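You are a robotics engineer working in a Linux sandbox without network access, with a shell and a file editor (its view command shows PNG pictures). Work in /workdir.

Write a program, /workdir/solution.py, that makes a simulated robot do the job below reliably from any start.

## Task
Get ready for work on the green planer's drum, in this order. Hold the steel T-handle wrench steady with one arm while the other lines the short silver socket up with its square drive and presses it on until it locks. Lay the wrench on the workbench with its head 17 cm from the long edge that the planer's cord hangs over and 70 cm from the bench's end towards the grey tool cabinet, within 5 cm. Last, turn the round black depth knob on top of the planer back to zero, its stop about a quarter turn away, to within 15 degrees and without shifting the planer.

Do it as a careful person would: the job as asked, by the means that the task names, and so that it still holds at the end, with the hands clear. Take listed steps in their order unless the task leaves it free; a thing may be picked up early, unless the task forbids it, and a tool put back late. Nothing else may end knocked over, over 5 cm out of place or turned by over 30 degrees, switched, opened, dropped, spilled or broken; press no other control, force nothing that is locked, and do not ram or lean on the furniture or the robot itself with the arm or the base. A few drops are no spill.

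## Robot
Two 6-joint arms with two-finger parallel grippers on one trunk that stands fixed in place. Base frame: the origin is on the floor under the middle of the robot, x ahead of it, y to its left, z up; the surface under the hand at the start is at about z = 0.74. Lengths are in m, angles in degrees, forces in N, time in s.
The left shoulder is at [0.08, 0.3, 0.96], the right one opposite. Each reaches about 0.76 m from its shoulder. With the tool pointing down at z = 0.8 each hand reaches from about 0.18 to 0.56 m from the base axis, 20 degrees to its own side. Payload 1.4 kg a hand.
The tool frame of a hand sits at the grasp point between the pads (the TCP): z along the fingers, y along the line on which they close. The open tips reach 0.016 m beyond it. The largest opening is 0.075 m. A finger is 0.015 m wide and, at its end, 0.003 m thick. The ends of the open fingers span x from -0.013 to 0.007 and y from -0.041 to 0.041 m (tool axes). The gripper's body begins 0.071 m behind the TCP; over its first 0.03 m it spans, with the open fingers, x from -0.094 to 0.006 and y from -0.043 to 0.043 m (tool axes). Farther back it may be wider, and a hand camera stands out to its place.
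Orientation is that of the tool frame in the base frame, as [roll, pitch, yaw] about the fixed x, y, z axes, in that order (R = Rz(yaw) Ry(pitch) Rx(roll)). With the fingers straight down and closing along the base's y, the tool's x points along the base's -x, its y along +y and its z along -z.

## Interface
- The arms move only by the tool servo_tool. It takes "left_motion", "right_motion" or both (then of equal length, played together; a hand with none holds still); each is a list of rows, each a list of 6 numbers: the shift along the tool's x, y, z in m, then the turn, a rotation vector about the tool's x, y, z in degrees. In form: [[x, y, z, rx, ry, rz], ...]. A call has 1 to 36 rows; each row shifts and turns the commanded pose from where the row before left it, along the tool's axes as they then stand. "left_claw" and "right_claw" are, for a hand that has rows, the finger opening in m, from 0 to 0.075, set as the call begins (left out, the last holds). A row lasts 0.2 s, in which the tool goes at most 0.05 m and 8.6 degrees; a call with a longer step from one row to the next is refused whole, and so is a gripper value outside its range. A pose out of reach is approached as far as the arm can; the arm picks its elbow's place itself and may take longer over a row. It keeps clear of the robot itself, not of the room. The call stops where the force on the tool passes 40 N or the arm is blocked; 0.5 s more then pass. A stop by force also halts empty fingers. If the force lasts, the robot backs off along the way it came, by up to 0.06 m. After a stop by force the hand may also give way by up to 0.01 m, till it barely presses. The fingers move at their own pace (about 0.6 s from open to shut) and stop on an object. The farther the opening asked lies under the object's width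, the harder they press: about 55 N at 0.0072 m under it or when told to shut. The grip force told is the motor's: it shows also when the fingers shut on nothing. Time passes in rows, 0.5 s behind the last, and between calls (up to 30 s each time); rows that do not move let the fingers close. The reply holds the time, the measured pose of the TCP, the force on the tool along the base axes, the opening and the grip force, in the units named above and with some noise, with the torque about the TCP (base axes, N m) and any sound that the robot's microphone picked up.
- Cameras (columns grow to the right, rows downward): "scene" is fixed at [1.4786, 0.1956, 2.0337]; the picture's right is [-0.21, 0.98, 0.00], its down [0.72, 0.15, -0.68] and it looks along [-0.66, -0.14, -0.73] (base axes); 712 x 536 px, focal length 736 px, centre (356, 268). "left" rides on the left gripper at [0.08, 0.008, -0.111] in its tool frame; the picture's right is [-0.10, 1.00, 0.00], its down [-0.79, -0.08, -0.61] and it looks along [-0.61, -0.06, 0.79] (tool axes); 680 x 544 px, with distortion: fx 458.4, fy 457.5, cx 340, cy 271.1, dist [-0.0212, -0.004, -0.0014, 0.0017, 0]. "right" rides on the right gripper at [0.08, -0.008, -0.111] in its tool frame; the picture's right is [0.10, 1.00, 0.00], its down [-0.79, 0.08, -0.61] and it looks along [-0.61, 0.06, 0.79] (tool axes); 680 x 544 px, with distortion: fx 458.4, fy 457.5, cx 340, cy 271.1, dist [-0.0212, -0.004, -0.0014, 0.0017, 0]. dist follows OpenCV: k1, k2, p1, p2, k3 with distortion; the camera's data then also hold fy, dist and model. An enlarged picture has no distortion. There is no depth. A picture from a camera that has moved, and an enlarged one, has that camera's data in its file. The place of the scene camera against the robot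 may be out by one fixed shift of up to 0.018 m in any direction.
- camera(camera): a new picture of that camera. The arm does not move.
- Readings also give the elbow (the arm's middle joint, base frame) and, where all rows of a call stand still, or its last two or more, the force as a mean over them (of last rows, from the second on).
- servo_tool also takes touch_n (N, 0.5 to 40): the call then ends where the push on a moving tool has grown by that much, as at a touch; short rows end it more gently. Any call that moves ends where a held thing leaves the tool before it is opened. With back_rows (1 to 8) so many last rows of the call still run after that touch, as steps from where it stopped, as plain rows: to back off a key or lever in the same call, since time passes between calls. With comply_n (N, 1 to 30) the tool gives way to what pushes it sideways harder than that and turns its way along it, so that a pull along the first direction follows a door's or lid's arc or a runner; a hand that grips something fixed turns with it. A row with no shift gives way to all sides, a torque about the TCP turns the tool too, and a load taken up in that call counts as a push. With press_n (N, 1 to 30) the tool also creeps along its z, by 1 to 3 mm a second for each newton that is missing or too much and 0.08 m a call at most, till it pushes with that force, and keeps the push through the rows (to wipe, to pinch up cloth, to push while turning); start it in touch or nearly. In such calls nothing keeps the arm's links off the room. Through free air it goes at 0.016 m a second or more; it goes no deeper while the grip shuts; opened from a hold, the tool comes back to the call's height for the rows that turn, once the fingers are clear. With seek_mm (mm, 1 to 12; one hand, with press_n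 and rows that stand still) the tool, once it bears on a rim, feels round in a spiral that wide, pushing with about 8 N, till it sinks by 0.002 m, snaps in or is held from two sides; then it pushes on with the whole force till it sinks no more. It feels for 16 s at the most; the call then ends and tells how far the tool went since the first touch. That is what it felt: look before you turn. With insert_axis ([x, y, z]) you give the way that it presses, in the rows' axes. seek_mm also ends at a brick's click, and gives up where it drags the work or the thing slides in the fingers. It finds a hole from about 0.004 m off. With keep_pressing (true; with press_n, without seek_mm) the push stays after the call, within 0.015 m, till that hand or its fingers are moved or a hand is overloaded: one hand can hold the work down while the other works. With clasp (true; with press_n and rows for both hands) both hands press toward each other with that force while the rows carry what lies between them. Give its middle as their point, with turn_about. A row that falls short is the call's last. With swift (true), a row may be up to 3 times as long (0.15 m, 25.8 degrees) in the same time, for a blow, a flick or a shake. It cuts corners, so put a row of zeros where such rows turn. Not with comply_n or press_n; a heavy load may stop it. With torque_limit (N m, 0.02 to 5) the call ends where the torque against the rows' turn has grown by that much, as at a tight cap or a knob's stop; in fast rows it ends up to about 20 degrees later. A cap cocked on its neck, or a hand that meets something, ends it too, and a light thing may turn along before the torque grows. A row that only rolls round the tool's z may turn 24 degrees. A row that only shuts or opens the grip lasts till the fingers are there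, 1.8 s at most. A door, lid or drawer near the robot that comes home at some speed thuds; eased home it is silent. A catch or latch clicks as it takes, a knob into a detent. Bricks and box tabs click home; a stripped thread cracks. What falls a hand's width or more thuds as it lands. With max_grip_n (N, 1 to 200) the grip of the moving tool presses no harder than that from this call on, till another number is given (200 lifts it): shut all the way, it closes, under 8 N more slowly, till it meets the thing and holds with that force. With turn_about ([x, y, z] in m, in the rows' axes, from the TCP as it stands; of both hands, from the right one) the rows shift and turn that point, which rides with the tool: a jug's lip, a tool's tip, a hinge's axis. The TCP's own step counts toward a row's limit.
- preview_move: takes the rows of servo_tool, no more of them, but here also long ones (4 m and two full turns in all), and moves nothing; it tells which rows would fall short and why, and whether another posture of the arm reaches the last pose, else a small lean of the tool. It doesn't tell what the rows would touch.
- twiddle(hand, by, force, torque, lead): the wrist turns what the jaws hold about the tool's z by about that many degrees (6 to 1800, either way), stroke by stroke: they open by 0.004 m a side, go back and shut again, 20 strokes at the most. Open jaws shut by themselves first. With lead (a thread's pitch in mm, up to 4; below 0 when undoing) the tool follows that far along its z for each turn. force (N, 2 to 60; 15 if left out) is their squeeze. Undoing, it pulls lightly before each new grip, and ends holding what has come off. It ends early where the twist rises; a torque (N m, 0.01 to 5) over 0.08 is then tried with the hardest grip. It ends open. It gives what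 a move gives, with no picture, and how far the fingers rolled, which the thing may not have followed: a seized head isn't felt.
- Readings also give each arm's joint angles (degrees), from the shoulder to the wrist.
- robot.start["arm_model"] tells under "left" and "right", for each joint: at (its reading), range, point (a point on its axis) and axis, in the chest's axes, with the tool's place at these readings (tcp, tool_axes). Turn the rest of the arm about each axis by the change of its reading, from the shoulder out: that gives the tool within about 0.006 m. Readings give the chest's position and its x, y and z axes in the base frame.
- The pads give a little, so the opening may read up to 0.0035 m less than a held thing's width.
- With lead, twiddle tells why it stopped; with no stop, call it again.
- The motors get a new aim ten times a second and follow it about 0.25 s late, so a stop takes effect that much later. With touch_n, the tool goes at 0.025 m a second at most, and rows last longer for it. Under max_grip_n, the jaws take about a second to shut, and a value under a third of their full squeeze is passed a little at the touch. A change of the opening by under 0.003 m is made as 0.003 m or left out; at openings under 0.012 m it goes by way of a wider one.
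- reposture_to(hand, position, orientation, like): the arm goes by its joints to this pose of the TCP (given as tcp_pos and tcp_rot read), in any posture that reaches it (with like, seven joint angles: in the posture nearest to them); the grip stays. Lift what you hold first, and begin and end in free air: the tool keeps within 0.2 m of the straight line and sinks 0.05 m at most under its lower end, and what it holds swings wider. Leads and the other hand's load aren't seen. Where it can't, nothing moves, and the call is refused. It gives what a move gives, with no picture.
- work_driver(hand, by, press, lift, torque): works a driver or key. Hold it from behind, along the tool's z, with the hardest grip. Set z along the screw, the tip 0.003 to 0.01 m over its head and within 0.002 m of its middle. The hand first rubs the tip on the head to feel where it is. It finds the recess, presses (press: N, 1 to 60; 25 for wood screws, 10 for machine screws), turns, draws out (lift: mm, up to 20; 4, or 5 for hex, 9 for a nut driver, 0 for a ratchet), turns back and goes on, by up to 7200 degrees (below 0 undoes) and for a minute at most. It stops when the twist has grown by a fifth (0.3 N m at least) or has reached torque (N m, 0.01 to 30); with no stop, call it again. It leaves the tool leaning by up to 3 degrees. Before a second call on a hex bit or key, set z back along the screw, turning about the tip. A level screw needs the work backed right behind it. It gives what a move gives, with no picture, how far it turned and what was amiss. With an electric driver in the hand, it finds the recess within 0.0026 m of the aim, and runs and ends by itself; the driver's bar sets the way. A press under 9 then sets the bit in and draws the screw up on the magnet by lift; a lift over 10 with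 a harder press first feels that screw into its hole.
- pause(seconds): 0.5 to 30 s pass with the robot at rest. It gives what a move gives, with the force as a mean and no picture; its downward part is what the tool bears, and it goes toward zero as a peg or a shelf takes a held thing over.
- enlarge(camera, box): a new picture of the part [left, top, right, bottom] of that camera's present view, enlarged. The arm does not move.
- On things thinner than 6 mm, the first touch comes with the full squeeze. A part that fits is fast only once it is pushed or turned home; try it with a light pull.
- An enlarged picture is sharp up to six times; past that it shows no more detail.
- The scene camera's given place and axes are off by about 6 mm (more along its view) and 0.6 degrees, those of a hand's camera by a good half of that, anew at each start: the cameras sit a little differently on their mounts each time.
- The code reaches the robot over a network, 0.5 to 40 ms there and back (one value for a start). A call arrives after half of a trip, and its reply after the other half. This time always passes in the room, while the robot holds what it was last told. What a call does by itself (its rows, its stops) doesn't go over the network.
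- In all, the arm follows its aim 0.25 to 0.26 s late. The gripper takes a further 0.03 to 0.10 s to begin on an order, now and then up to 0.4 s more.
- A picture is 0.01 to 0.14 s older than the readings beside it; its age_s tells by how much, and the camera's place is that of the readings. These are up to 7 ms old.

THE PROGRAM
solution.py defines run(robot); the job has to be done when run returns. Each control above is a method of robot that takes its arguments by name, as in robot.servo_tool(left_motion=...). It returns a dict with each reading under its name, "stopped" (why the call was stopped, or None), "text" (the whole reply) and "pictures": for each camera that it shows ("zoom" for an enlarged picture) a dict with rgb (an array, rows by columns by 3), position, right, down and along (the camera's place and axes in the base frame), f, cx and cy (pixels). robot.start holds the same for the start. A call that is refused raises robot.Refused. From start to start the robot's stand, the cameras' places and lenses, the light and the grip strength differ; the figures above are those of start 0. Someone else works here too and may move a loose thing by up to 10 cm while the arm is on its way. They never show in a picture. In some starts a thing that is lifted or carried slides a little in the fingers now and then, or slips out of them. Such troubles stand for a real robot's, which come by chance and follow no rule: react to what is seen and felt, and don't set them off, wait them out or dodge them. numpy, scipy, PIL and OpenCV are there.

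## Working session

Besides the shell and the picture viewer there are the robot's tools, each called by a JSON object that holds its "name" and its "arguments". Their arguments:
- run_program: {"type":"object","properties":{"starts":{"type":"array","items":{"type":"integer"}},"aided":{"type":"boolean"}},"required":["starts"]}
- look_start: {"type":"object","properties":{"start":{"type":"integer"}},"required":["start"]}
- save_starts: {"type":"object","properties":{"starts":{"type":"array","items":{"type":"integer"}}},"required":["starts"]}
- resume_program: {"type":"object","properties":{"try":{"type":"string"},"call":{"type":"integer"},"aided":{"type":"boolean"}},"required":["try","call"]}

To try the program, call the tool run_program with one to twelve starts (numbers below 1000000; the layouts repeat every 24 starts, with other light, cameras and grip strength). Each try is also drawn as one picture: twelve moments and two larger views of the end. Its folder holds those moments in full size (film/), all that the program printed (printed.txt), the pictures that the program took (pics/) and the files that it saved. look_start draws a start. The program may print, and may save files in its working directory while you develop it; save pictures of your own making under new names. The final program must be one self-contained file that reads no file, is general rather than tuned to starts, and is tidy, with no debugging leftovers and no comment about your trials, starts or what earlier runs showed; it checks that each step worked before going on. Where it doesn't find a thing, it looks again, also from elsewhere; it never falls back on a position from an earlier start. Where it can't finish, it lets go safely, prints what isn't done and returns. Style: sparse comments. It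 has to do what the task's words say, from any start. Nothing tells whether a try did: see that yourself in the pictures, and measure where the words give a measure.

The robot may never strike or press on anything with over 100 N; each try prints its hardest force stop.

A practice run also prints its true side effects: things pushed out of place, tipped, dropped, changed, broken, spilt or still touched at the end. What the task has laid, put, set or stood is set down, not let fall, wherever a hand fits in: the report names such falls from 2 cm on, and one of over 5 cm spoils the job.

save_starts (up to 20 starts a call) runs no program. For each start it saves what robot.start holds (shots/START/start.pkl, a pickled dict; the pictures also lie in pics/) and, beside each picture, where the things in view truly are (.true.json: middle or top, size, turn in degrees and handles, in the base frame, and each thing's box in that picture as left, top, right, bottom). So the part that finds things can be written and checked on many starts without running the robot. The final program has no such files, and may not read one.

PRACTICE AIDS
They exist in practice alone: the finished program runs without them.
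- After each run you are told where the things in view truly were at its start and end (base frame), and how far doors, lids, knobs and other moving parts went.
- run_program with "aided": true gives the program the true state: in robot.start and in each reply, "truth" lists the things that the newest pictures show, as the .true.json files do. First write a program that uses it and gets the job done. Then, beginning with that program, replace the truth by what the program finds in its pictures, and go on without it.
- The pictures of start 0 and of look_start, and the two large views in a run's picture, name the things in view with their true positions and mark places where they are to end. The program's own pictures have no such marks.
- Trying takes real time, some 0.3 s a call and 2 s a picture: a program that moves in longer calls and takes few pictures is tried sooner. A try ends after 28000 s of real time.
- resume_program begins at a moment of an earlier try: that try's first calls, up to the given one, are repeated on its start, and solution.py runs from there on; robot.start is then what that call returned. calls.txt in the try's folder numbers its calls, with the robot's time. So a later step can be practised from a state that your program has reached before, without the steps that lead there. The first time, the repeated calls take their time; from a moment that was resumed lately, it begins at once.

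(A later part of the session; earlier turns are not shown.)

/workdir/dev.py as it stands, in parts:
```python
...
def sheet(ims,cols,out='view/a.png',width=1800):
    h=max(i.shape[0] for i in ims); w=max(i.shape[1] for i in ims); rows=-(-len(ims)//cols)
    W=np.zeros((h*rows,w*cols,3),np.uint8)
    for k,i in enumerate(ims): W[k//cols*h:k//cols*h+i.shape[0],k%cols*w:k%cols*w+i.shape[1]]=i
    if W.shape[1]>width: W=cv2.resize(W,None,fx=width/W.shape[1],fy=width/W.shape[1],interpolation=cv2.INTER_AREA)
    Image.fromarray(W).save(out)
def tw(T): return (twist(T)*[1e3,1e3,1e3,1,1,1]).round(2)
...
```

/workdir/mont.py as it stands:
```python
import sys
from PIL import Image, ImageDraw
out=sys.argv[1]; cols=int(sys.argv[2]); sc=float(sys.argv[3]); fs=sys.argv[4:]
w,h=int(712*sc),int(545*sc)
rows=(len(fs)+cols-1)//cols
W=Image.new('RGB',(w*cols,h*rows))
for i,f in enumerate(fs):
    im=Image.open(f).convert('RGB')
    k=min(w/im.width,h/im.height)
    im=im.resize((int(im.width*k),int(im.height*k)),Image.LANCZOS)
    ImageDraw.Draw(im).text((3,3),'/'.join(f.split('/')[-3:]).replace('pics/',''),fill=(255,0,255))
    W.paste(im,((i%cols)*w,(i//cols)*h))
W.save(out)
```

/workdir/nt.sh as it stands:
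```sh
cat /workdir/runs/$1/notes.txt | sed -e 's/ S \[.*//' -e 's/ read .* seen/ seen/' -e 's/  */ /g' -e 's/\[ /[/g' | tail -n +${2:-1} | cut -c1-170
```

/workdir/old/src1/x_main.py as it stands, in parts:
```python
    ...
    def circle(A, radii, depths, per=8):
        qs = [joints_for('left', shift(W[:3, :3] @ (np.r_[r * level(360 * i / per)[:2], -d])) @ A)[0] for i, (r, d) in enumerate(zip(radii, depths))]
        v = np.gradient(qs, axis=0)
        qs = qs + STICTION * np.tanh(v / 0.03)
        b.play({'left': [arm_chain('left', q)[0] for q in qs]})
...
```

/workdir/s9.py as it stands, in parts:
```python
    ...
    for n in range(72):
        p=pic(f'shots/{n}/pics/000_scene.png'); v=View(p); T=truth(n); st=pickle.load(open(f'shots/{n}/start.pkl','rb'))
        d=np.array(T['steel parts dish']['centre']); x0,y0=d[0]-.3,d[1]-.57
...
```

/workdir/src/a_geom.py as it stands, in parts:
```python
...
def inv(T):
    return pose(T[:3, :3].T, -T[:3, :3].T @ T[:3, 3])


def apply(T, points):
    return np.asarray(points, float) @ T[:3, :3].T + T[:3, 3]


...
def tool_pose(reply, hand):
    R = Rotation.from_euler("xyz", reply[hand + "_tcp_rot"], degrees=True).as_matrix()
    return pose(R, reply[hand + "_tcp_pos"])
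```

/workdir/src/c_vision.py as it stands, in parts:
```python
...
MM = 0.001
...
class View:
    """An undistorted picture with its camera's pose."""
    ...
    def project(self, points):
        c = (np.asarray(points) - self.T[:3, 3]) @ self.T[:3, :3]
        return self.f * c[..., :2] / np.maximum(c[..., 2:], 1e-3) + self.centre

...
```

{"name": "run_program", "arguments": {"starts": [17,36,40,28,15,24], "aided": true}}

```text
start 17: the program ran to its end; ended at 221 s after 103 calls; force stops 0; side effects: none; picture: runs/026_start17/film.png
truly, at the start (base frame, m): sliding t-handle middle [0.493, -0.107, 0.781], turned -45.0 degrees; workbench middle top [0.5, 0.08, 0.74], turned -90.0 degrees; planer depth knob middle [0.583, 0.272, 0.814], turned to 90.0 degrees (shut 0.0, open 240.0); ten millimetre socket middle [0.42, -0.25, 0.762], turned -90.0 degrees; try square middle [0.331, 0.434, 0.744], turned 48.0 degrees; planer front shoe middle [0.583, 0.278, 0.744], slid to 0.0007 (shut 0.0, open 0.002); electric planer middle [0.575, 0.408, 0.813], turned -89.0 degrees; t-handle bar middle [0.493, -0.104, 0.788], slid to -0.0 (shut 0.115, open -0.111); steel parts dish middle [0.5, -0.1, 0.761], turned -90.0 degrees; wax tin lid middle [0.5, -0.6, 0.767], turned -90.0 degrees; wax tin middle [0.5, -0.6, 0.755], turned -90.0 degrees; clamp bolt middle [0.648, 0.099, 0.745], turned -64.0 degrees
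truly, at the end (base frame, m): sliding t-handle middle [0.37, 0.013, 0.751], turned -9.0 degrees; workbench middle top [0.5, 0.08, 0.74], turned -90.0 degrees; planer depth knob middle [0.584, 0.271, 0.814], turned to 0.0 degrees (shut 0.0, open 240.0); try square middle [0.333, 0.435, 0.744], turned 48.0 degrees; planer drum middle [0.583, 0.339, 0.765], turned to 3.1 degrees (shut 0.0, open 360.0); electric planer middle [0.575, 0.408, 0.813], turned -89.0 degrees; steel parts dish middle [0.5, -0.1, 0.761], turned -90.0 degrees; planer front shoe middle [0.584, 0.277, 0.744], slid to 0.0 (shut 0.0, open 0.002); ten millimetre socket middle [0.374, 0.043, 0.751], turned -9.0 degrees; t-handle bar middle [0.366, 0.007, 0.751], slid to -0.0004 (shut 0.115, open -0.111); wax tin lid middle [0.5, -0.6, 0.767], turned -90.0 degrees; wax tin middle [0.5, -0.6, 0.755], turned -90.0 degrees; clamp bolt middle [0.648, 0.099, 0.745], turned -64.0 degrees
truly, parts that move: planer depth knob turns from 0 (shut) to 240 (open) degrees: 90 at the start, -0 to 90 on the way, 0 at the end; planer front shoe slides from 0 (shut) to 2 (open) mm: 0.7 at the start, 0 to 0.7 on the way, 0 at the end; t-handle bar slides from 115 (shut) to -111 (open) mm: -0 at the start, -0.4 to -0 on the way, -0.4 at the end; planer drum turns from 0 (shut) to 360 (open) degrees: 2.7 at the start, 2.7 to 3.1 on the way, 3.1 at the end

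start 36: the program ran to its end; ended at 216 s after 102 calls; force stops 0; side effects: none; picture: runs/026_start36/film.png
truly, at the start (base frame, m): sliding t-handle middle [0.493, -0.107, 0.781], turned -45.0 degrees; workbench middle top [0.5, 0.08, 0.74], turned -90.0 degrees; planer depth knob middle [0.583, 0.272, 0.814], turned to 90.0 degrees (shut 0.0, open 240.0); ten millimetre socket middle [0.42, -0.25, 0.762], turned -90.0 degrees; try square middle [0.331, 0.434, 0.744], turned 48.0 degrees; planer front shoe middle [0.583, 0.278, 0.744], slid to 0.0007 (shut 0.0, open 0.002); t-handle bar middle [0.493, -0.104, 0.788], slid to -0.0 (shut 0.115, open -0.111); electric planer middle [0.575, 0.408, 0.813], turned -89.0 degrees; steel parts dish middle [0.5, -0.1, 0.761], turned -90.0 degrees; wax tin lid middle [0.5, -0.6, 0.767], turned -90.0 degrees; wax tin middle [0.5, -0.6, 0.755], turned -90.0 degrees; clamp bolt middle [0.648, 0.099, 0.745], turned -64.0 degrees
truly, at the end (base frame, m): sliding t-handle middle [0.376, 0.017, 0.751], turned -6.0 degrees; workbench middle top [0.5, 0.08, 0.74], turned -90.0 degrees; planer depth knob middle [0.583, 0.272, 0.814], turned to 0.0 degrees (shut 0.0, open 240.0); try square middle [0.333, 0.435, 0.744], turned 48.0 degrees; planer drum middle [0.582, 0.34, 0.765], turned to 3.0 degrees (shut 0.0, open 360.0); electric planer middle [0.575, 0.408, 0.813], turned -89.0 degrees; steel parts dish middle [0.5, -0.1, 0.761], turned -90.0 degrees; planer front shoe middle [0.583, 0.278, 0.744], slid to 0.0 (shut 0.0, open 0.002); ten millimetre socket middle [0.379, 0.047, 0.751], turned -6.0 degrees; t-handle bar middle [0.373, 0.011, 0.751], slid to 0.0001 (shut 0.115, open -0.111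); wax tin lid middle [0.5, -0.6, 0.767], turned -90.0 degrees; wax tin middle [0.5, -0.6, 0.755], turned -90.0 degrees; clamp bolt middle [0.648, 0.099, 0.745], turned -64.0 degrees
truly, parts that move: planer depth knob turns from 0 (shut) to 240 (open) degrees: 90 at the start, -0 to 90 on the way, 0 at the end; planer front shoe slides from 0 (shut) to 2 (open) mm: 0.7 at the start, 0 to 0.7 on the way, 0 at the end; t-handle bar slides from 115 (shut) to -111 (open) mm: -0 at the start, -0 to 0.3 on the way, 0.1 at the end; planer drum turns from 0 (shut) to 360 (open) degrees: 2.7 at the start, 2.7 to 3 on the way, 3 at the end

start 40: the program ran to its end; ended at 15 s after 11 calls; force stops 0; side effects: none; picture: runs/026_start40/film.png
truly, at the start (base frame, m): sliding t-handle middle [0.493, -0.107, 0.781], turned -45.0 degrees; workbench middle top [0.5, 0.08, 0.74], turned -90.0 degrees; planer depth knob middle [0.583, 0.272, 0.814], turned to 90.0 degrees (shut 0.0, open 240.0); ten millimetre socket middle [0.42, -0.25, 0.762], turned -90.0 degrees; try square middle [0.331, 0.434, 0.744], turned 48.0 degrees; t-handle bar middle [0.493, -0.104, 0.788], slid to -0.0 (shut 0.115, open -0.111); planer front shoe middle [0.583, 0.278, 0.744], slid to 0.0007 (shut 0.0, open 0.002); electric planer middle [0.575, 0.408, 0.813], turned -89.0 degrees; steel parts dish middle [0.5, -0.1, 0.761], turned -90.0 degrees; wax tin lid middle [0.5, -0.6, 0.767], turned -90.0 degrees; wax tin middle [0.5, -0.6, 0.755], turned -90.0 degrees; clamp bolt middle [0.648, 0.099, 0.745], turned -64.0 degrees
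truly, at the end (base frame, m): sliding t-handle middle [0.493, -0.107, 0.781], turned -45.0 degrees; workbench middle top [0.5, 0.08, 0.74], turned -90.0 degrees; planer depth knob middle [0.583, 0.272, 0.814], turned to 90.0 degrees (shut 0.0, open 240.0); ten millimetre socket middle [0.376, -0.269, 0.75], turned -71.0 degrees; t-handle bar middle [0.493, -0.104, 0.788], slid to -0.0 (shut 0.115, open -0.111); steel parts dish middle [0.5, -0.1, 0.761], turned -90.0 degrees; try square middle [0.331, 0.434, 0.744], turned 48.0 degrees; electric planer middle [0.575, 0.408, 0.813], turned -89.0 degrees; planer front shoe middle [0.583, 0.278, 0.744], slid to 0.0007 (shut 0.0, open 0.002); wax tin lid middle [0.5, -0.6, 0.767], turned -90.0 degrees; wax tin middle [0.5, -0.6, 0.755], turned -90.0 degrees; wooden lath middle [0.605, 0.694, 0.743], turned 46.0 degrees; clamp bolt middle [0.648, 0.099, 0.745], turned -64.0 degrees; long nail middle [0.847, -0.18, 0.743], turned -90.0 degrees
truly, parts that move: planer depth knob turns from 0 (shut) to 240 (open) degrees: 90 at the start, 90 to 90 on the way, 90 at the end; t-handle bar slides from 115 (shut) to -111 (open) mm: -0 at the start, -0 to -0 on the way, -0 at the end; planer front shoe slides from 0 (shut) to 2 (open) mm: 0.7 at the start, 0.7 to 0.7 on the way, 0.7 at the end
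TROUBLE socket the socket was missed

start 28: the program ran to its end; ended at 134 s after 65 calls; force stops 0; side effects: t handle is still touched; socket is still touched; picture: runs/026_start28/film.png
truly, at the start (base frame, m): sliding t-handle middle [0.543, -0.107, 0.781], turned -45.0 degrees; workbench middle top [0.55, 0.08, 0.74], turned -90.0 degrees; planer depth knob middle [0.631, 0.272, 0.814], turned to 90.0 degrees (shut 0.0, open 240.0); ten millimetre socket middle [0.47, -0.25, 0.762], turned -90.0 degrees; try square middle [0.381, 0.434, 0.744], turned 48.0 degrees; t-handle bar middle [0.543, -0.104, 0.788], slid to -0.0 (shut 0.115, open -0.111); planer front shoe middle [0.631, 0.278, 0.744], slid to 0.0007 (shut 0.0, open 0.002); electric planer middle [0.625, 0.409, 0.813], turned -90.0 degrees; steel parts dish middle [0.55, -0.1, 0.761], turned -90.0 degrees; wax tin lid middle [0.55, -0.6, 0.767], turned -90.0 degrees; wax tin middle [0.55, -0.6, 0.755], turned -90.0 degrees; clamp bolt middle [0.698, 0.099, 0.745], turned -64.0 degrees
truly, at the end (base frame, m): sliding t-handle middle [0.474, 0.041, 0.946], turned -13.0 degrees; workbench middle top [0.55, 0.08, 0.74], turned -90.0 degrees; planer depth knob middle [0.631, 0.272, 0.814], turned to 89.9 degrees (shut 0.0, open 240.0); t-handle bar middle [0.471, 0.035, 0.946], slid to 0.0002 (shut 0.115, open -0.111); ten millimetre socket middle [0.481, 0.075, 0.943], turned -169.0 degrees; steel parts dish middle [0.55, -0.1, 0.761], turned -90.0 degrees; clamp bolt middle [0.698, 0.099, 0.745], turned -64.0 degrees; planer front shoe middle [0.631, 0.278, 0.744], slid to 0.0007 (shut 0.0, open 0.002); try square middle [0.382, 0.435, 0.744], turned 48.0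 degrees; electric planer middle [0.625, 0.409, 0.813], turned -90.0 degrees
truly, parts that move: planer depth knob turns from 0 (shut) to 240 (open) degrees: 90 at the start, 89.9 to 90 on the way, 89.9 at the end; t-handle bar slides from 115 (shut) to -111 (open) mm: -0 at the start, -0 to 0.2 on the way, 0.2 at the end; planer front shoe slides from 0 (shut) to 2 (open) mm: 0.7 at the start, 0.7 to 0.7 on the way, 0.7 at the end
TROUBLE laid the hand's camera does not see what it is to take

start 15: the program ran to its end; ended at 219 s after 104 calls; force stops 0; side effects: none; picture: runs/026_start15/film.png
truly, at the start (base frame, m): sliding t-handle middle [0.493, -0.107, 0.781], turned -45.0 degrees; workbench middle top [0.5, 0.08, 0.74], turned -90.0 degrees; planer depth knob middle [0.583, 0.272, 0.814], turned to 90.0 degrees (shut 0.0, open 240.0); ten millimetre socket middle [0.42, -0.25, 0.762], turned -90.0 degrees; try square middle [0.331, 0.434, 0.744], turned 48.0 degrees; planer front shoe middle [0.583, 0.278, 0.744], slid to 0.0007 (shut 0.0, open 0.002); electric planer middle [0.575, 0.408, 0.813], turned -89.0 degrees; t-handle bar middle [0.493, -0.104, 0.788], slid to -0.0 (shut 0.115, open -0.111); steel parts dish middle [0.5, -0.1, 0.761], turned -90.0 degrees; wax tin lid middle [0.5, -0.6, 0.767], turned -90.0 degrees; wax tin middle [0.5, -0.6, 0.755], turned -90.0 degrees; clamp bolt middle [0.648, 0.099, 0.745], turned -64.0 degrees
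truly, at the end (base frame, m): workbench middle top [0.5, 0.08, 0.74], turned -90.0 degrees; planer depth knob middle [0.583, 0.272, 0.814], turned to 0.0 degrees (shut 0.0, open 240.0); try square middle [0.333, 0.435, 0.744], turned 48.0 degrees; electric planer middle [0.575, 0.408, 0.813], turned -89.0 degrees; planer front shoe middle [0.583, 0.278, 0.744], slid to 0.0 (shut 0.0, open 0.002); steel parts dish middle [0.5, -0.1, 0.761], turned -90.0 degrees; t-handle bar middle [0.38, 0.025, 0.751], slid to -0.0009 (shut 0.115, open -0.111); wax tin lid middle [0.5, -0.6, 0.767], turned -90.0 degrees; wax tin middle [0.5, -0.6, 0.755], turned -90.0 degrees; clamp bolt middle [0.648, 0.099, 0.745], turned -64.0 degrees
truly, parts that move: planer depth knob turns from 0 (shut) to 240 (open) degrees: 90 at the start, -0 to 90 on the way, 0 at the end; planer front shoe slides from 0 (shut) to 2 (open) mm: 0.7 at the start, 0 to 0.7 on the way, 0 at the end; t-handle bar slides from 115 (shut) to -111 (open) mm: -0 at the start, -0.9 to -0 on the way, -0.9 at the end; planer drum turns from 0 (shut) to 360 (open) degrees: 2.7 at the start, 2.7 to 2.7 on the way, 2.7 at the end

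start 24: the program ran to its end; ended at 90 s after 44 calls; force stops 0; side effects: t handle is still touched; socket is still touched; picture: runs/026_start24/film.png
truly, at the start (base frame, m): sliding t-handle middle [0.543, -0.157, 0.781], turned -45.0 degrees; workbench middle top [0.55, 0.03, 0.74], turned -90.0 degrees; planer depth knob middle [0.633, 0.222, 0.814], turned to 90.0 degrees (shut 0.0, open 240.0); ten millimetre socket middle [0.47, -0.3, 0.762], turned -90.0 degrees; try square middle [0.381, 0.384, 0.744], turned 48.0 degrees; t-handle bar middle [0.543, -0.154, 0.788], slid to -0.0 (shut 0.115, open -0.111); steel parts dish middle [0.55, -0.15, 0.761], turned -90.0 degrees; electric planer middle [0.624, 0.358, 0.813], turned -89.0 degrees; planer front shoe middle [0.633, 0.228, 0.744], slid to 0.0007 (shut 0.0, open 0.002); wax tin lid middle [0.55, -0.65, 0.767], turned -90.0 degrees; wax tin middle [0.55, -0.65, 0.755], turned -90.0 degrees; clamp bolt middle [0.698, 0.049, 0.745], turned -64.0 degrees
truly, at the end (base frame, m): sliding t-handle middle [0.483, 0.049, 0.942], turned -9.0 degrees; workbench middle top [0.55, 0.03, 0.74], turned -90.0 degrees; planer depth knob middle [0.633, 0.222, 0.814], turned to 90.0 degrees (shut 0.0, open 240.0); t-handle bar middle [0.48, 0.043, 0.943], slid to -0.0001 (shut 0.115, open -0.111); ten millimetre socket middle [0.483, 0.137, 0.931], turned 160.0 degrees; second clamp plate middle [0.632, 0.284, 0.785], turned 91.0 degrees; planer front shoe middle [0.633, 0.228, 0.744], slid to 0.0007 (shut 0.0, open 0.002); planer drum middle [0.632, 0.29, 0.765], turned to 1.8 degrees (shut 0.0, open 360.0); steel parts dish middle [0.55, -0.15, 0.761], turned -90.0 degrees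; try square middle [0.382, 0.385, 0.744], turned 48.0 degrees; electric planer middle [0.624, 0.358, 0.813], turned -89.0 degrees; clamp bolt middle [0.698, 0.049, 0.745], turned -64.0 degrees
truly, parts that move: planer depth knob turns from 0 (shut) to 240 (open) degrees: 90 at the start, 90 to 90 on the way, 90 at the end; t-handle bar slides from 115 (shut) to -111 (open) mm: -0 at the start, -0.1 to -0 on the way, -0.1 at the end; planer front shoe slides from 0 (shut) to 2 (open) mm: 0.7 at the start, 0.7 to 0.7 on the way, 0.7 at the end; planer drum turns from 0 (shut) to 360 (open) degrees: 1.8 at the start, 1.8 to 1.8 on the way, 1.8 at the end
TROUBLE fitted the socket's mouth was not seen
```

```bash
cd /workdir; sh nt.sh 026_start40; sh nt.sh 026_start24 | tail -8; sh nt.sh 026_start28 | tail -7;  sh nt.sh 026_start17 | sed -n '6,10p;26,60p'; ls runs/026_start40/*.jpg runs/026_start24/*.jpg runs/026_start28/*.jpg; python mont.py view/a.png 3 0.9 runs/026_start40/fit*.jpg $(ls runs/026_start24/fit*.jpg | tail -1) $(ls runs/026_start28/fit*.jpg | tail -1) $(ls runs/026_start17/fit*.jpg | sed -n '3p;11p')
```

```text
 2 0.0 find socket 0.47 [0.446 -0.219 0.74 ]
 5 6.0 spot right 0.51 [8.7 30.5 2.3 -0.3 1.9 -0. ]
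 7 9.6 spot right 0.53 [1.8 2.7 0.5 0.5 1.1 0. ]
 9 13.7 socket width 0 [0.9 -0.6 1.1 0.1 0.1 -0. ]
 9 13.7 TROUBLE the socket was missed
 9 13.7 CHECKPOINT trouble
 33 62.3 spot right 0.53 [-2.5 -0.9 2.9 0.2 -0.8 0.3]
 35 66.5 wrench width 25 180 0.0208 [1.1 -1.7 -0.3 0.4 0.1 -0.4]
 36 69.1 carry margin 17.44
 38 78.1 trim [-0.003 0.335 0.16 -1.5 0.006 -0.096]
 38 78.1 CHECKPOINT wrench
 42 87.1 peek 0.53 0.28 0.16 0.13 off -12.71 roll -12.43 W [-0.9 3.1 -0.8 0.3 -0.7 -1.3] link [3.9 0.2 -25.3 0.6 3.2 1.3]
 42 87.1 TROUBLE the socket's mouth was not seen
 42 87.1 CHECKPOINT trouble
 58 122.1 steer [-4.8 -1.6 -43.5 -5.1 -2.2 -1.9] [3.2, 28.5, -2.9] [-4.9, -29.7, 0.1] snap
 59 125.0 steer [0.4 0.5 -16.7 0.3 -0.6 -1.2] [-1.6, -7.0, -0.5] [-3.1, 7.0, -2.1] snappop
 60 126.8 steer [-0.6 1. -19.2 0.8 -0.9 -0.4] [1.7, -0.7, -1.0] [-2.3, -0.9, -1.5] snappop
 60 126.8 CHECKPOINT fitted
 63 131.5 spot left 0.29 [2. 1.4 -3.9 1.6 -2.9 5.4]
 63 131.5 TROUBLE the hand's camera does not see what it is to take
 63 131.5 CHECKPOINT trouble
 22 41.9 hand end -0.67
 22 41.9 bench [0.189 0.002 0.74 ] 0.50 -0.67
 24 46.3 find socket 0.57 [0.346 0.051 0.74 ]
 26 50.8 spot left 0.54 [-12.1 5.6 13.6 -1. 0.3 -0. ]
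 28 54.2 spot left 0.51 [2.1 2.9 -1.2 0.3 0.7 -0. ]
 53 116.8 steer [-3.3 -1.2 -19. 0.6 -1.1 -0. ] [5.0, 4.0, -0.6] [-0.7, -3.1, -4.2] 
 53 116.8 caught (1 -1) [-3.272 -1.174 -18.986 0.584 -1.136 -0.035]
 54 118.9 steer [-4.8 -1.1 -27.2 0.1 -1.5 -0.2] [0.9, 17.6, -0.1] [-0.1, -16.8, -4.3] snap
 55 121.8 steer [-1.6 -1.5 -11.4 -0.2 0.7 -0. ] [-1.0, -5.8, -0.9] [0.4, 7.1, -3.2] snap
 56 123.6 steer [-1.8 -1.4 -16.7 0. -0.2 -0. ] [-0.8, -0.7, -0.5] [-1.1, -0.7, -1.4] snap
 56 123.6 CHECKPOINT fitted
 59 128.2 spot left 0.45 [-1.7 -1.9 0.6 -3. -0.1 -0.7]
 62 134.5 regrip width 0.0204 [1.1 1.7 1.2 -0.3 0.1 -0.3]
 66 146.0 carry margin 9.23
 70 153.6 spot left 0.56 [-4.4 1.6 0.8 -1.2 -0.4 -0.4]
 70 153.6 over goal [0.368 0.007 0.753] 172 [0.109 0.052 0.015 -0.123 1.437 0.098]
 75 163.4 down [0.368 0.004 0.753] -0.007143
 78 169.2 CHECKPOINT laid
 79 174.1 CHECKPOINT parked
 81 174.1 find dial 2.30 [0.568 0.281 0.836] 180.00
 82 174.1 dial 2.37 90.00 91.50
 82 174.1 knob grip 25 25 50.00
 84 177.8 spot left 0.53 [15. 8.3 8.4 0.6 -4. 0. ]
 88 184.2 spot left 0.50 [-3.5 2. 0.4 0.1 -2.7 -0. ]
 90 189.4 knob width 0.0491 [0.7 3.3 0.5 -0.3 0.3 0. ]
 91 194.6 turned [3.3 1.9 -0.7 -0.8 0.8 0.3] [-8.2, -0.5, 0.2] [0.21, -0.13, 0.07] snapclick
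 95 202.0 spot left 0.51 [0.1 -2.5 -0.4 -0.1 -2.8 -0. ]
 97 207.0 knob width 0.0496 [-1. 3.4 -1.8 -0.6 -0.1 0.2]
 98 212.1 turned [1.2 3. -2.4 -0.9 0.5 -0.4] [-2.8, -1.3, 1.6] [0.18, 0.02, 0.16] snapclickclick
103 221.2 dial 2.29 0 91.50
103 221.2 CHECKPOINT knob
runs/026_start24/fit_005_2.jpg
runs/026_start24/fit_007_3.jpg
runs/026_start24/fit_021_8.jpg
runs/026_start24/fit_023_9.jpg
runs/026_start24/fit_031_14.jpg
runs/026_start24/fit_033_15.jpg
runs/026_start24/fit_042_20.jpg
runs/026_start28/fit_005_2.jpg
runs/026_start28/fit_007_3.jpg
runs/026_start28/fit_026_8.jpg
runs/026_start28/fit_028_9.jpg
runs/026_start28/fit_036_14.jpg
runs/026_start28/fit_038_15.jpg
runs/026_start28/fit_046_20.jpg
runs/026_start28/fit_048_21.jpg
runs/026_start28/fit_050_23.jpg
runs/026_start28/fit_052_24.jpg
runs/026_start28/fit_063_35.jpg
runs/026_start40/fit_005_2.jpg
runs/026_start40/fit_007_3.jpg
```

View /workdir/view/a.png

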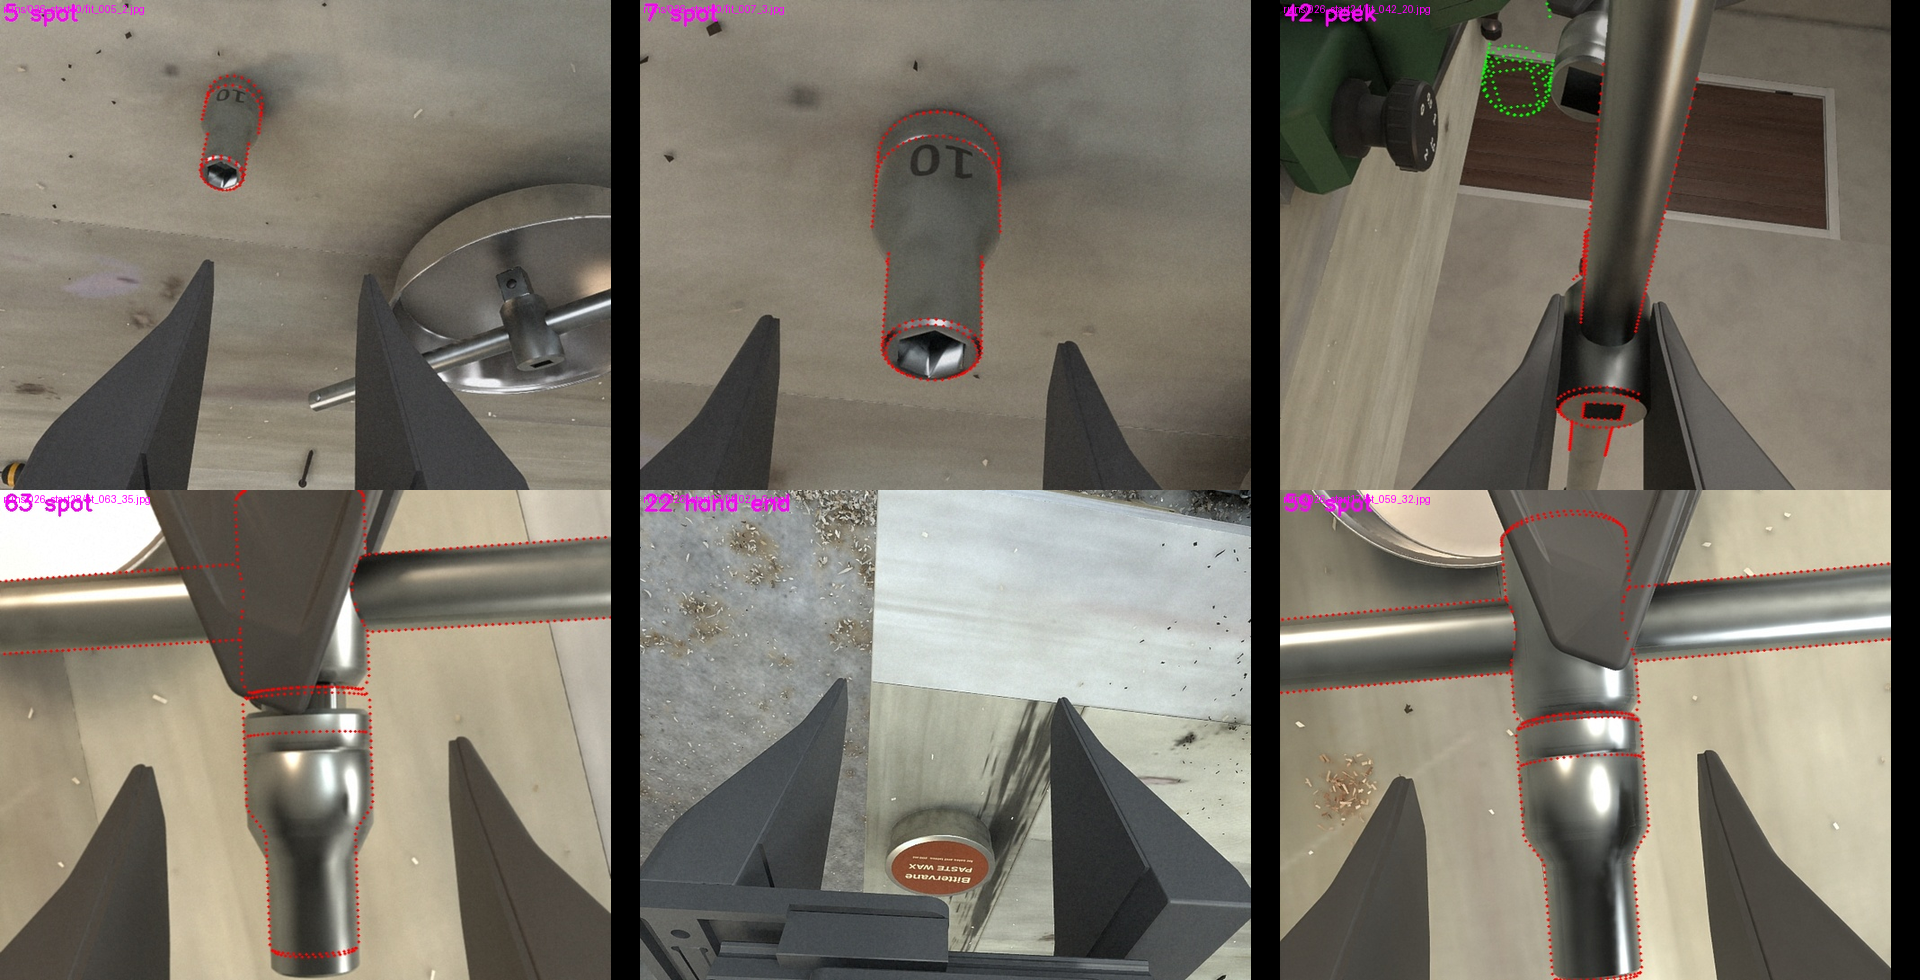

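```bash
cd /workdir; sh nt.sh 026_start28 | sed -n '14,34p'; python - <<'E'
import pickle
for r in ('026_start28','026_start17','026_start24','026_start36','026_start15','026_start40'):
    log=pickle.load(open(f'/workdir/runs/{r}/log.pkl','rb'))
    print(r,sorted({(o.get('left_finger_force'),o.get('right_finger_force')) for n,k,o in log if 'left_finger_force' in o and min(o['left_finger_force'],o['right_finger_force'])>20})[::6])
log=pickle.load(open(f'/workdir/runs/026_start40/log.pkl','rb'))
for i,(n,k,o) in enumerate(log):
    print(i,n,o.get('right_tcp_pos'),o.get('right_tcp_rot'),o.get('right_grip_width'),o.get('right_force'),o.get('heard'),[ (t['centre']) for t in o.get('truth') or [] if 'socket' in t['name']])
print(log[9][2]['text'])
E
ls runs/026_start40/film; python mont.py view/a.png 3 0.9 $(ls runs/026_start40/film/* | tail -8 | head -6)
```

```text
 36 68.2 spot right 0.55 [-11.9 1.4 -1.7 -2.5 0.1 0.6]
 38 73.2 spot right 0.49 [-3. -6.8 4. 0. -0. 0.5]
 40 77.4 wrench width 25 180 0.0208 [0.8 -1.9 1.1 0.4 0.1 -0.1]
 41 79.9 carry margin 17.44
 42 86.7 trim [0. 0. 0. 0. 0. 0.]
 42 86.7 CHECKPOINT wrench
 46 95.7 peek 0.58 0.74 0.97 0.48 off -1.36 roll -23.89 W [-0. -0. -1.5 0. 0.3 -0.1] link [-1.6 0.6 2.8 5.9 -3. 0.3]
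 48 99.9 sight 0.54 0.61 seen [1.6 -0.5 14.9 1.5 -0.6 0.1]
 48 99.9 CHECKPOINT aligned
 50 102.9 sight 0.58 0.58 seen [2.3 -6.1 4.1 9.9 10.6 0.3]
 52 105.2 sight 0.56 0.58 seen [5.1 -2.7 6. 8. 7.2 0.3]
 53 111.0 steer [-1. 5.4 -8.1 9.1 8. -1.4] [-6.2, 2.4, -4.2] [3.4, -2.7, 0.0] 
 54 115.3 steer [-0.6 2.3 -16.6 0.1 -0.9 -1.5] [4.8, 4.0, -1.2] [0.9, -4.3, -4.5] 
 54 115.3 caught (1 -1) [-0.583 2.256 -16.579 0.132 -0.859 -1.485]
 55 117.5 steer [-2. 2.6 -24.1 -1.4 -0.9 -2.7] [-1.7, 16.3, -2.1] [-3.8, -17.7, 1.8] 
 56 119.0 steer [-2.2 1.7 -26.8 -2.7 -0.6 -3.2] [1.8, 21.8, -3.0] [-2.5, -21.6, -3.1] 
 57 120.6 steer [-3.4 1.5 -29.8 -3.5 -0.8 -3.2] [-1.7, 24.2, -3.2] [-4.2, -27.1, -3.0] 
 58 122.1 steer [-4.8 -1.6 -43.5 -5.1 -2.2 -1.9] [3.2, 28.5, -2.9] [-4.9, -29.7, 0.1] snap
 59 125.0 steer [0.4 0.5 -16.7 0.3 -0.6 -1.2] [-1.6, -7.0, -0.5] [-3.1, 7.0, -2.1] snappop
 60 126.8 steer [-0.6 1. -19.2 0.8 -0.9 -0.4] [1.7, -0.7, -1.0] [-2.3, -0.9, -1.5] snappop
 60 126.8 CHECKPOINT fitted
026_start28 [(55.4, 56.0), (55.7, 56.0), (55.9, 56.2)]
026_start17 [(56.4, 56.8), (56.9, 56.7), (57.3, 57.7)]
026_start24 [(54.6, 54.7), (55.3, 55.4)]
026_start36 [(55.7, 56.1), (55.9, 56.5), (56.1, 56.3)]
026_start15 [(56.4, 56.9), (56.8, 56.8), (57.1, 56.7)]
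026_start40 []
0 start [0.398, -0.2994, 0.8843] [-179.6, 0.2, -179.4] 0.075 [-0.3, 0.3, -0.6] None [[0.42, -0.25, 0.762]]
1 camera None None None None None [[0.42, -0.25, 0.762]]
2 enlarge None None None None None [[0.42, -0.25, 0.762]]
3 servo_tool [0.398, -0.2992, 0.8843] [-179.6, 0.2, -179.3] 0.075 [0.6, 0.9, -0.6] None [[0.42, -0.25, 0.762]]
4 servo_tool [0.4182, -0.2208, 0.8458] [179.9, 19.9, 179.9] 0.045 [-0.9, -0.7, -0.7] None [[0.42, -0.25, 0.762]]
5 enlarge None None None None None [[0.42, -0.25, 0.762]]
6 servo_tool [0.4252, -0.2505, 0.7962] [179.6, 21.7, 179.9] 0.045 [-2.1, 0.5, -0.3] None [[0.42, -0.25, 0.762]]
7 enlarge None None None None None [[0.42, -0.25, 0.762]]
8 servo_tool [0.4275, -0.2533, 0.786] [-179.6, 22.7, -179.9] 0.045 [-0.7, -0.2, 0.9] None [[0.42, -0.25, 0.762]]
9 servo_tool [0.4274, -0.2531, 0.7855] [-179.7, 22.8, -179.9] 0.0 [-1.2, -1.4, 0.1] None [[0.376, -0.269, 0.75]]
10 camera None None None None None [[0.376, -0.269, 0.75]]
time_s: 13.7
left_tcp_pos: [0.3488, 0.4177, 0.9354]
left_tcp_rot: [179.9, 0.1, 179.6]
left_force: [2.9, 0.7, 1.3]
left_mean force: [2.16, 0.29, 0.55]
left_ft_torque: [0.06, 0.04, 0.04]
left_grip_width: 0.075
left_finger_force: 0.1
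left_joint angles: [-19.4, 18.3, 0.0, 93.5, 68.2, 90.0, -19.8]
left_elbow: [0.1572, 0.3338, 1.2109]
right_tcp_pos: [0.4274, -0.2531, 0.7855]
right_tcp_rot: [-179.7, 22.8, -179.9]
right_force: [-1.2, -1.4, 0.1]
right_mean force: [-0.34, 0.29, 0.53]
right_ft_torque: [0.01, -0.01, 0.03]
right_grip_width: 0.0
right_finger_force: 36.9
right_joint angles: [7.9, 25.9, 0.0, 121.3, 10.2, 93.3, 7.2]
right_elbow: [0.194, -0.2809, 1.1981]
right joints allow a turn about the tool's z of: [110.0, -130.0]
chest position: [0.0001, -0.0001, 0.9599]
chest axes: [[1.0, 0.0, 0.0], [0.0, 1.0, 0.0], [0.0, 0.0, 1.0]]
00_0s.png
01_0s.png
02_0s.png
03_0s.png
04_6s.png
05_6s.png
06_12s.png
07_12s.png
08_15s.png
09_15s.png
10_15s.png
11_15s.png
```

View /workdir/view/a.png

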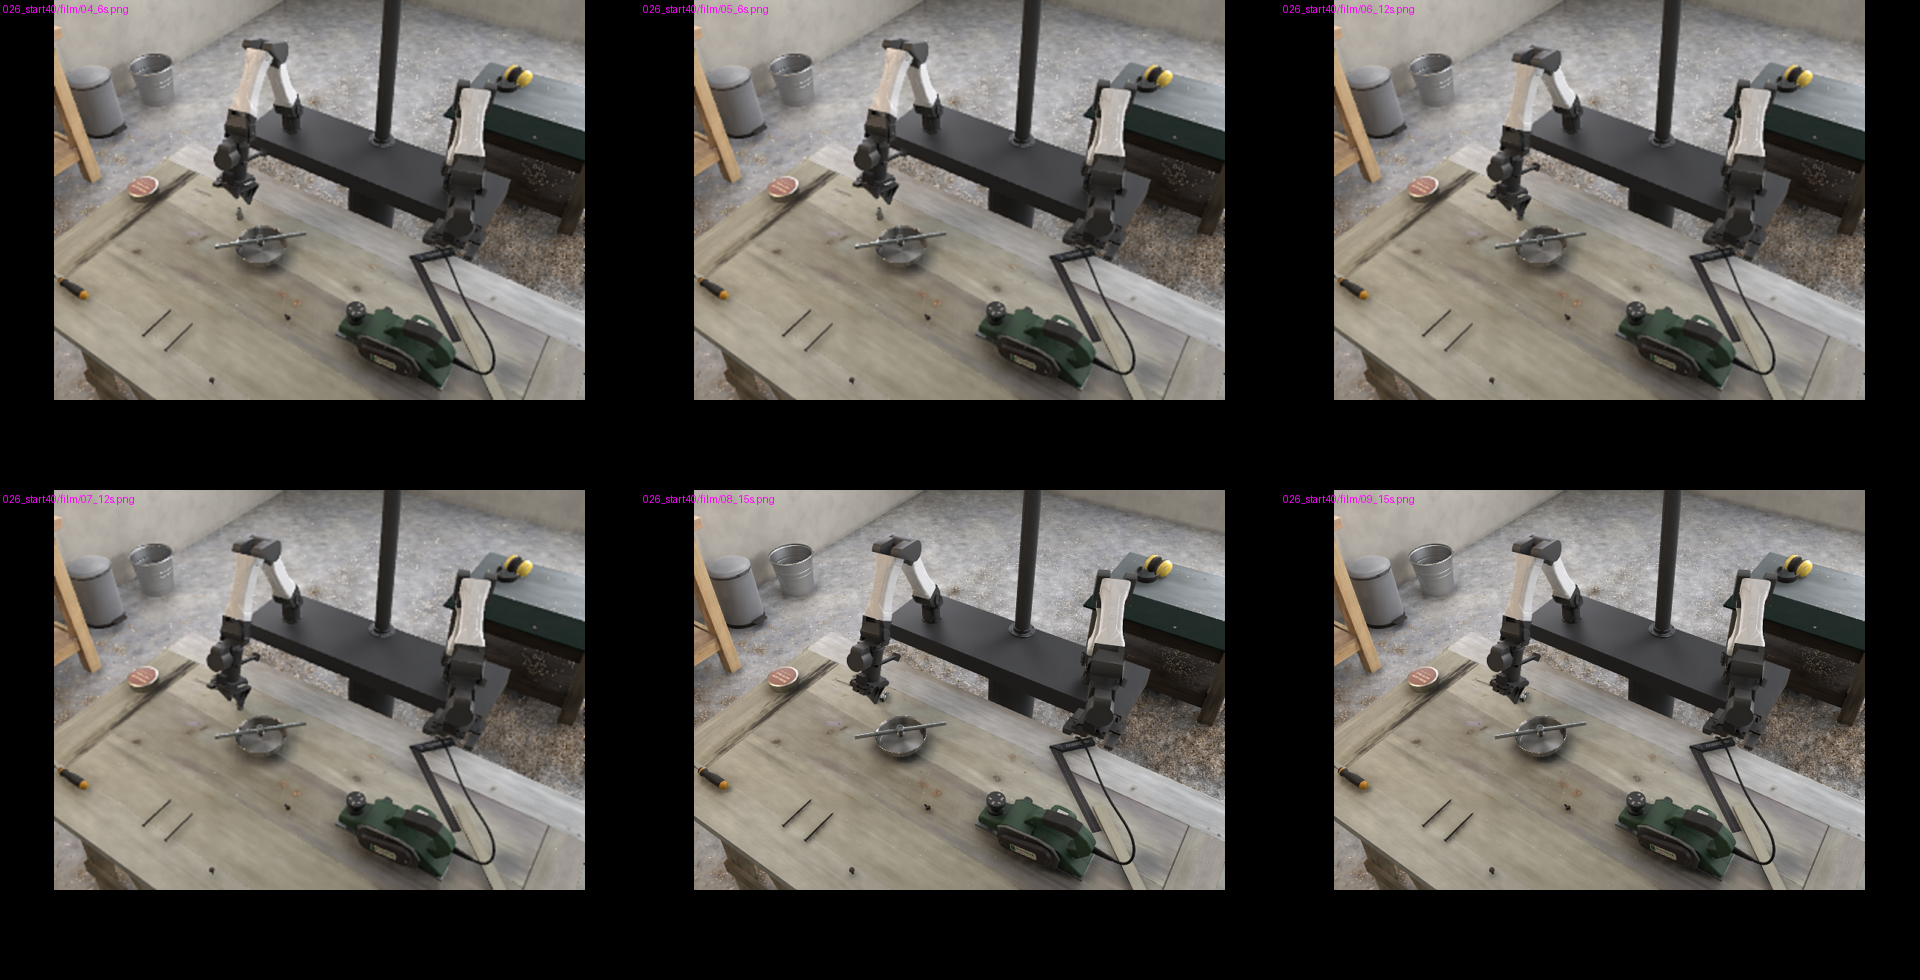

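```bash
cd /workdir; export OMP_NUM_THREADS=1; grep -l "correction\|tip" *.py | head; cat shots/40/pics/000_right.json; echo; cat > t1.py <<'E'
exec(open('dev.py').read())
ims=[]
for n in (0,40,28,24,17,5):
  for h in ('right','left'):
    st=pickle.load(open(f'shots/{n}/start.pkl','rb')); p=st['pictures'][h]
    v=View(p); T=tool_pose(st,h); M=inv(T)@v.T
    print(n,h,tw(M),p['f'],p.get('fy'),p['cx'],p['cy'],p.get('dist'))
    im=v.rgb.copy()
    for s in (-1,1):
        for x in (6,-10):
            q=v.project(apply(T,np.array([x,37.5*s,16])*MM)); cv2.circle(im,tuple((q*8).astype(int).tolist()),12,(255,0,0),-1,cv2.LINE_AA,3)
    cv2.putText(im,f'{n} {h}',(140,200),0,.7,(255,0,255),2)
    ims.append(im[170:400,130:560])
sheet([cv2.resize(i,None,fx=1.4,fy=1.4) for i in ims],3)
E
python t1.py
```

```text
g3.py
g4.py
h4.py
m1.py
solution.py
{"position": [0.3181, -0.3078, 0.9943], "right": [-0.1087, 0.994, -0.0073], "down": [0.7834, 0.0903, 0.615], "along": [0.612, 0.0612, -0.7885], "f": 458.4, "cx": 340.0, "cy": 271.1, "fy": 457.5, "dist": [-0.0212, -0.004, -0.0014, 0.0017, 0], "model": "radial", "age_s": 0.091}
0 right [  79.98   -7.28 -110.68  -30.62  -27.75   81.07] 458.4 457.5 340.0 271.1 [-0.02 -0.   -0.    0.    0.  ]
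0 left [  80.18    6.96 -110.66  -28.55  -31.39   91.8 ] 458.4 457.5 340.0 271.1 [-0.02 -0.   -0.    0.    0.  ]
40 right [  79.6    -8.33 -110.22  -30.62  -27.74   81.04] 458.4 457.5 340.0 271.1 [-0.02 -0.   -0.    0.    0.  ]
40 left [  81.41    8.   -110.6   -28.45  -31.44   91.71] 458.4 457.5 340.0 271.1 [-0.02 -0.   -0.    0.    0.  ]
28 right [  79.46   -7.31 -110.97  -30.62  -27.68   81.05] 458.4 457.5 340.0 271.1 [-0.02 -0.   -0.    0.    0.  ]
28 left [  80.54    6.99 -110.44  -28.55  -31.44   91.76] 458.4 457.5 340.0 271.1 [-0.02 -0.   -0.    0.    0.  ]
24 right [  81.09   -7.97 -111.19  -30.62  -27.6    81.05] 458.4 457.5 340.0 271.1 [-0.02 -0.   -0.    0.    0.  ]
24 left [  80.08    8.41 -110.71  -28.49  -31.19   91.73] 458.4 457.5 340.0 271.1 [-0.02 -0.   -0.    0.    0.  ]
17 right [  80.5    -7.41 -110.81  -30.5   -27.82   81.04] 458.4 457.5 340.0 271.1 [-0.02 -0.   -0.    0.    0.  ]
17 left [  79.93    7.82 -110.8   -28.35  -31.45   91.72] 458.4 457.5 340.0 271.1 [-0.02 -0.   -0.    0.    0.  ]
5 right [  79.97   -7.04 -110.75  -30.65  -27.72   81.11] 458.4 457.5 340.0 271.1 [-0.02 -0.   -0.    0.    0.  ]
5 left [  79.94    7.37 -110.69  -28.51  -31.35   91.72] 458.4 457.5 340.0 271.1 [-0.02 -0.   -0.    0.    0.  ]
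```

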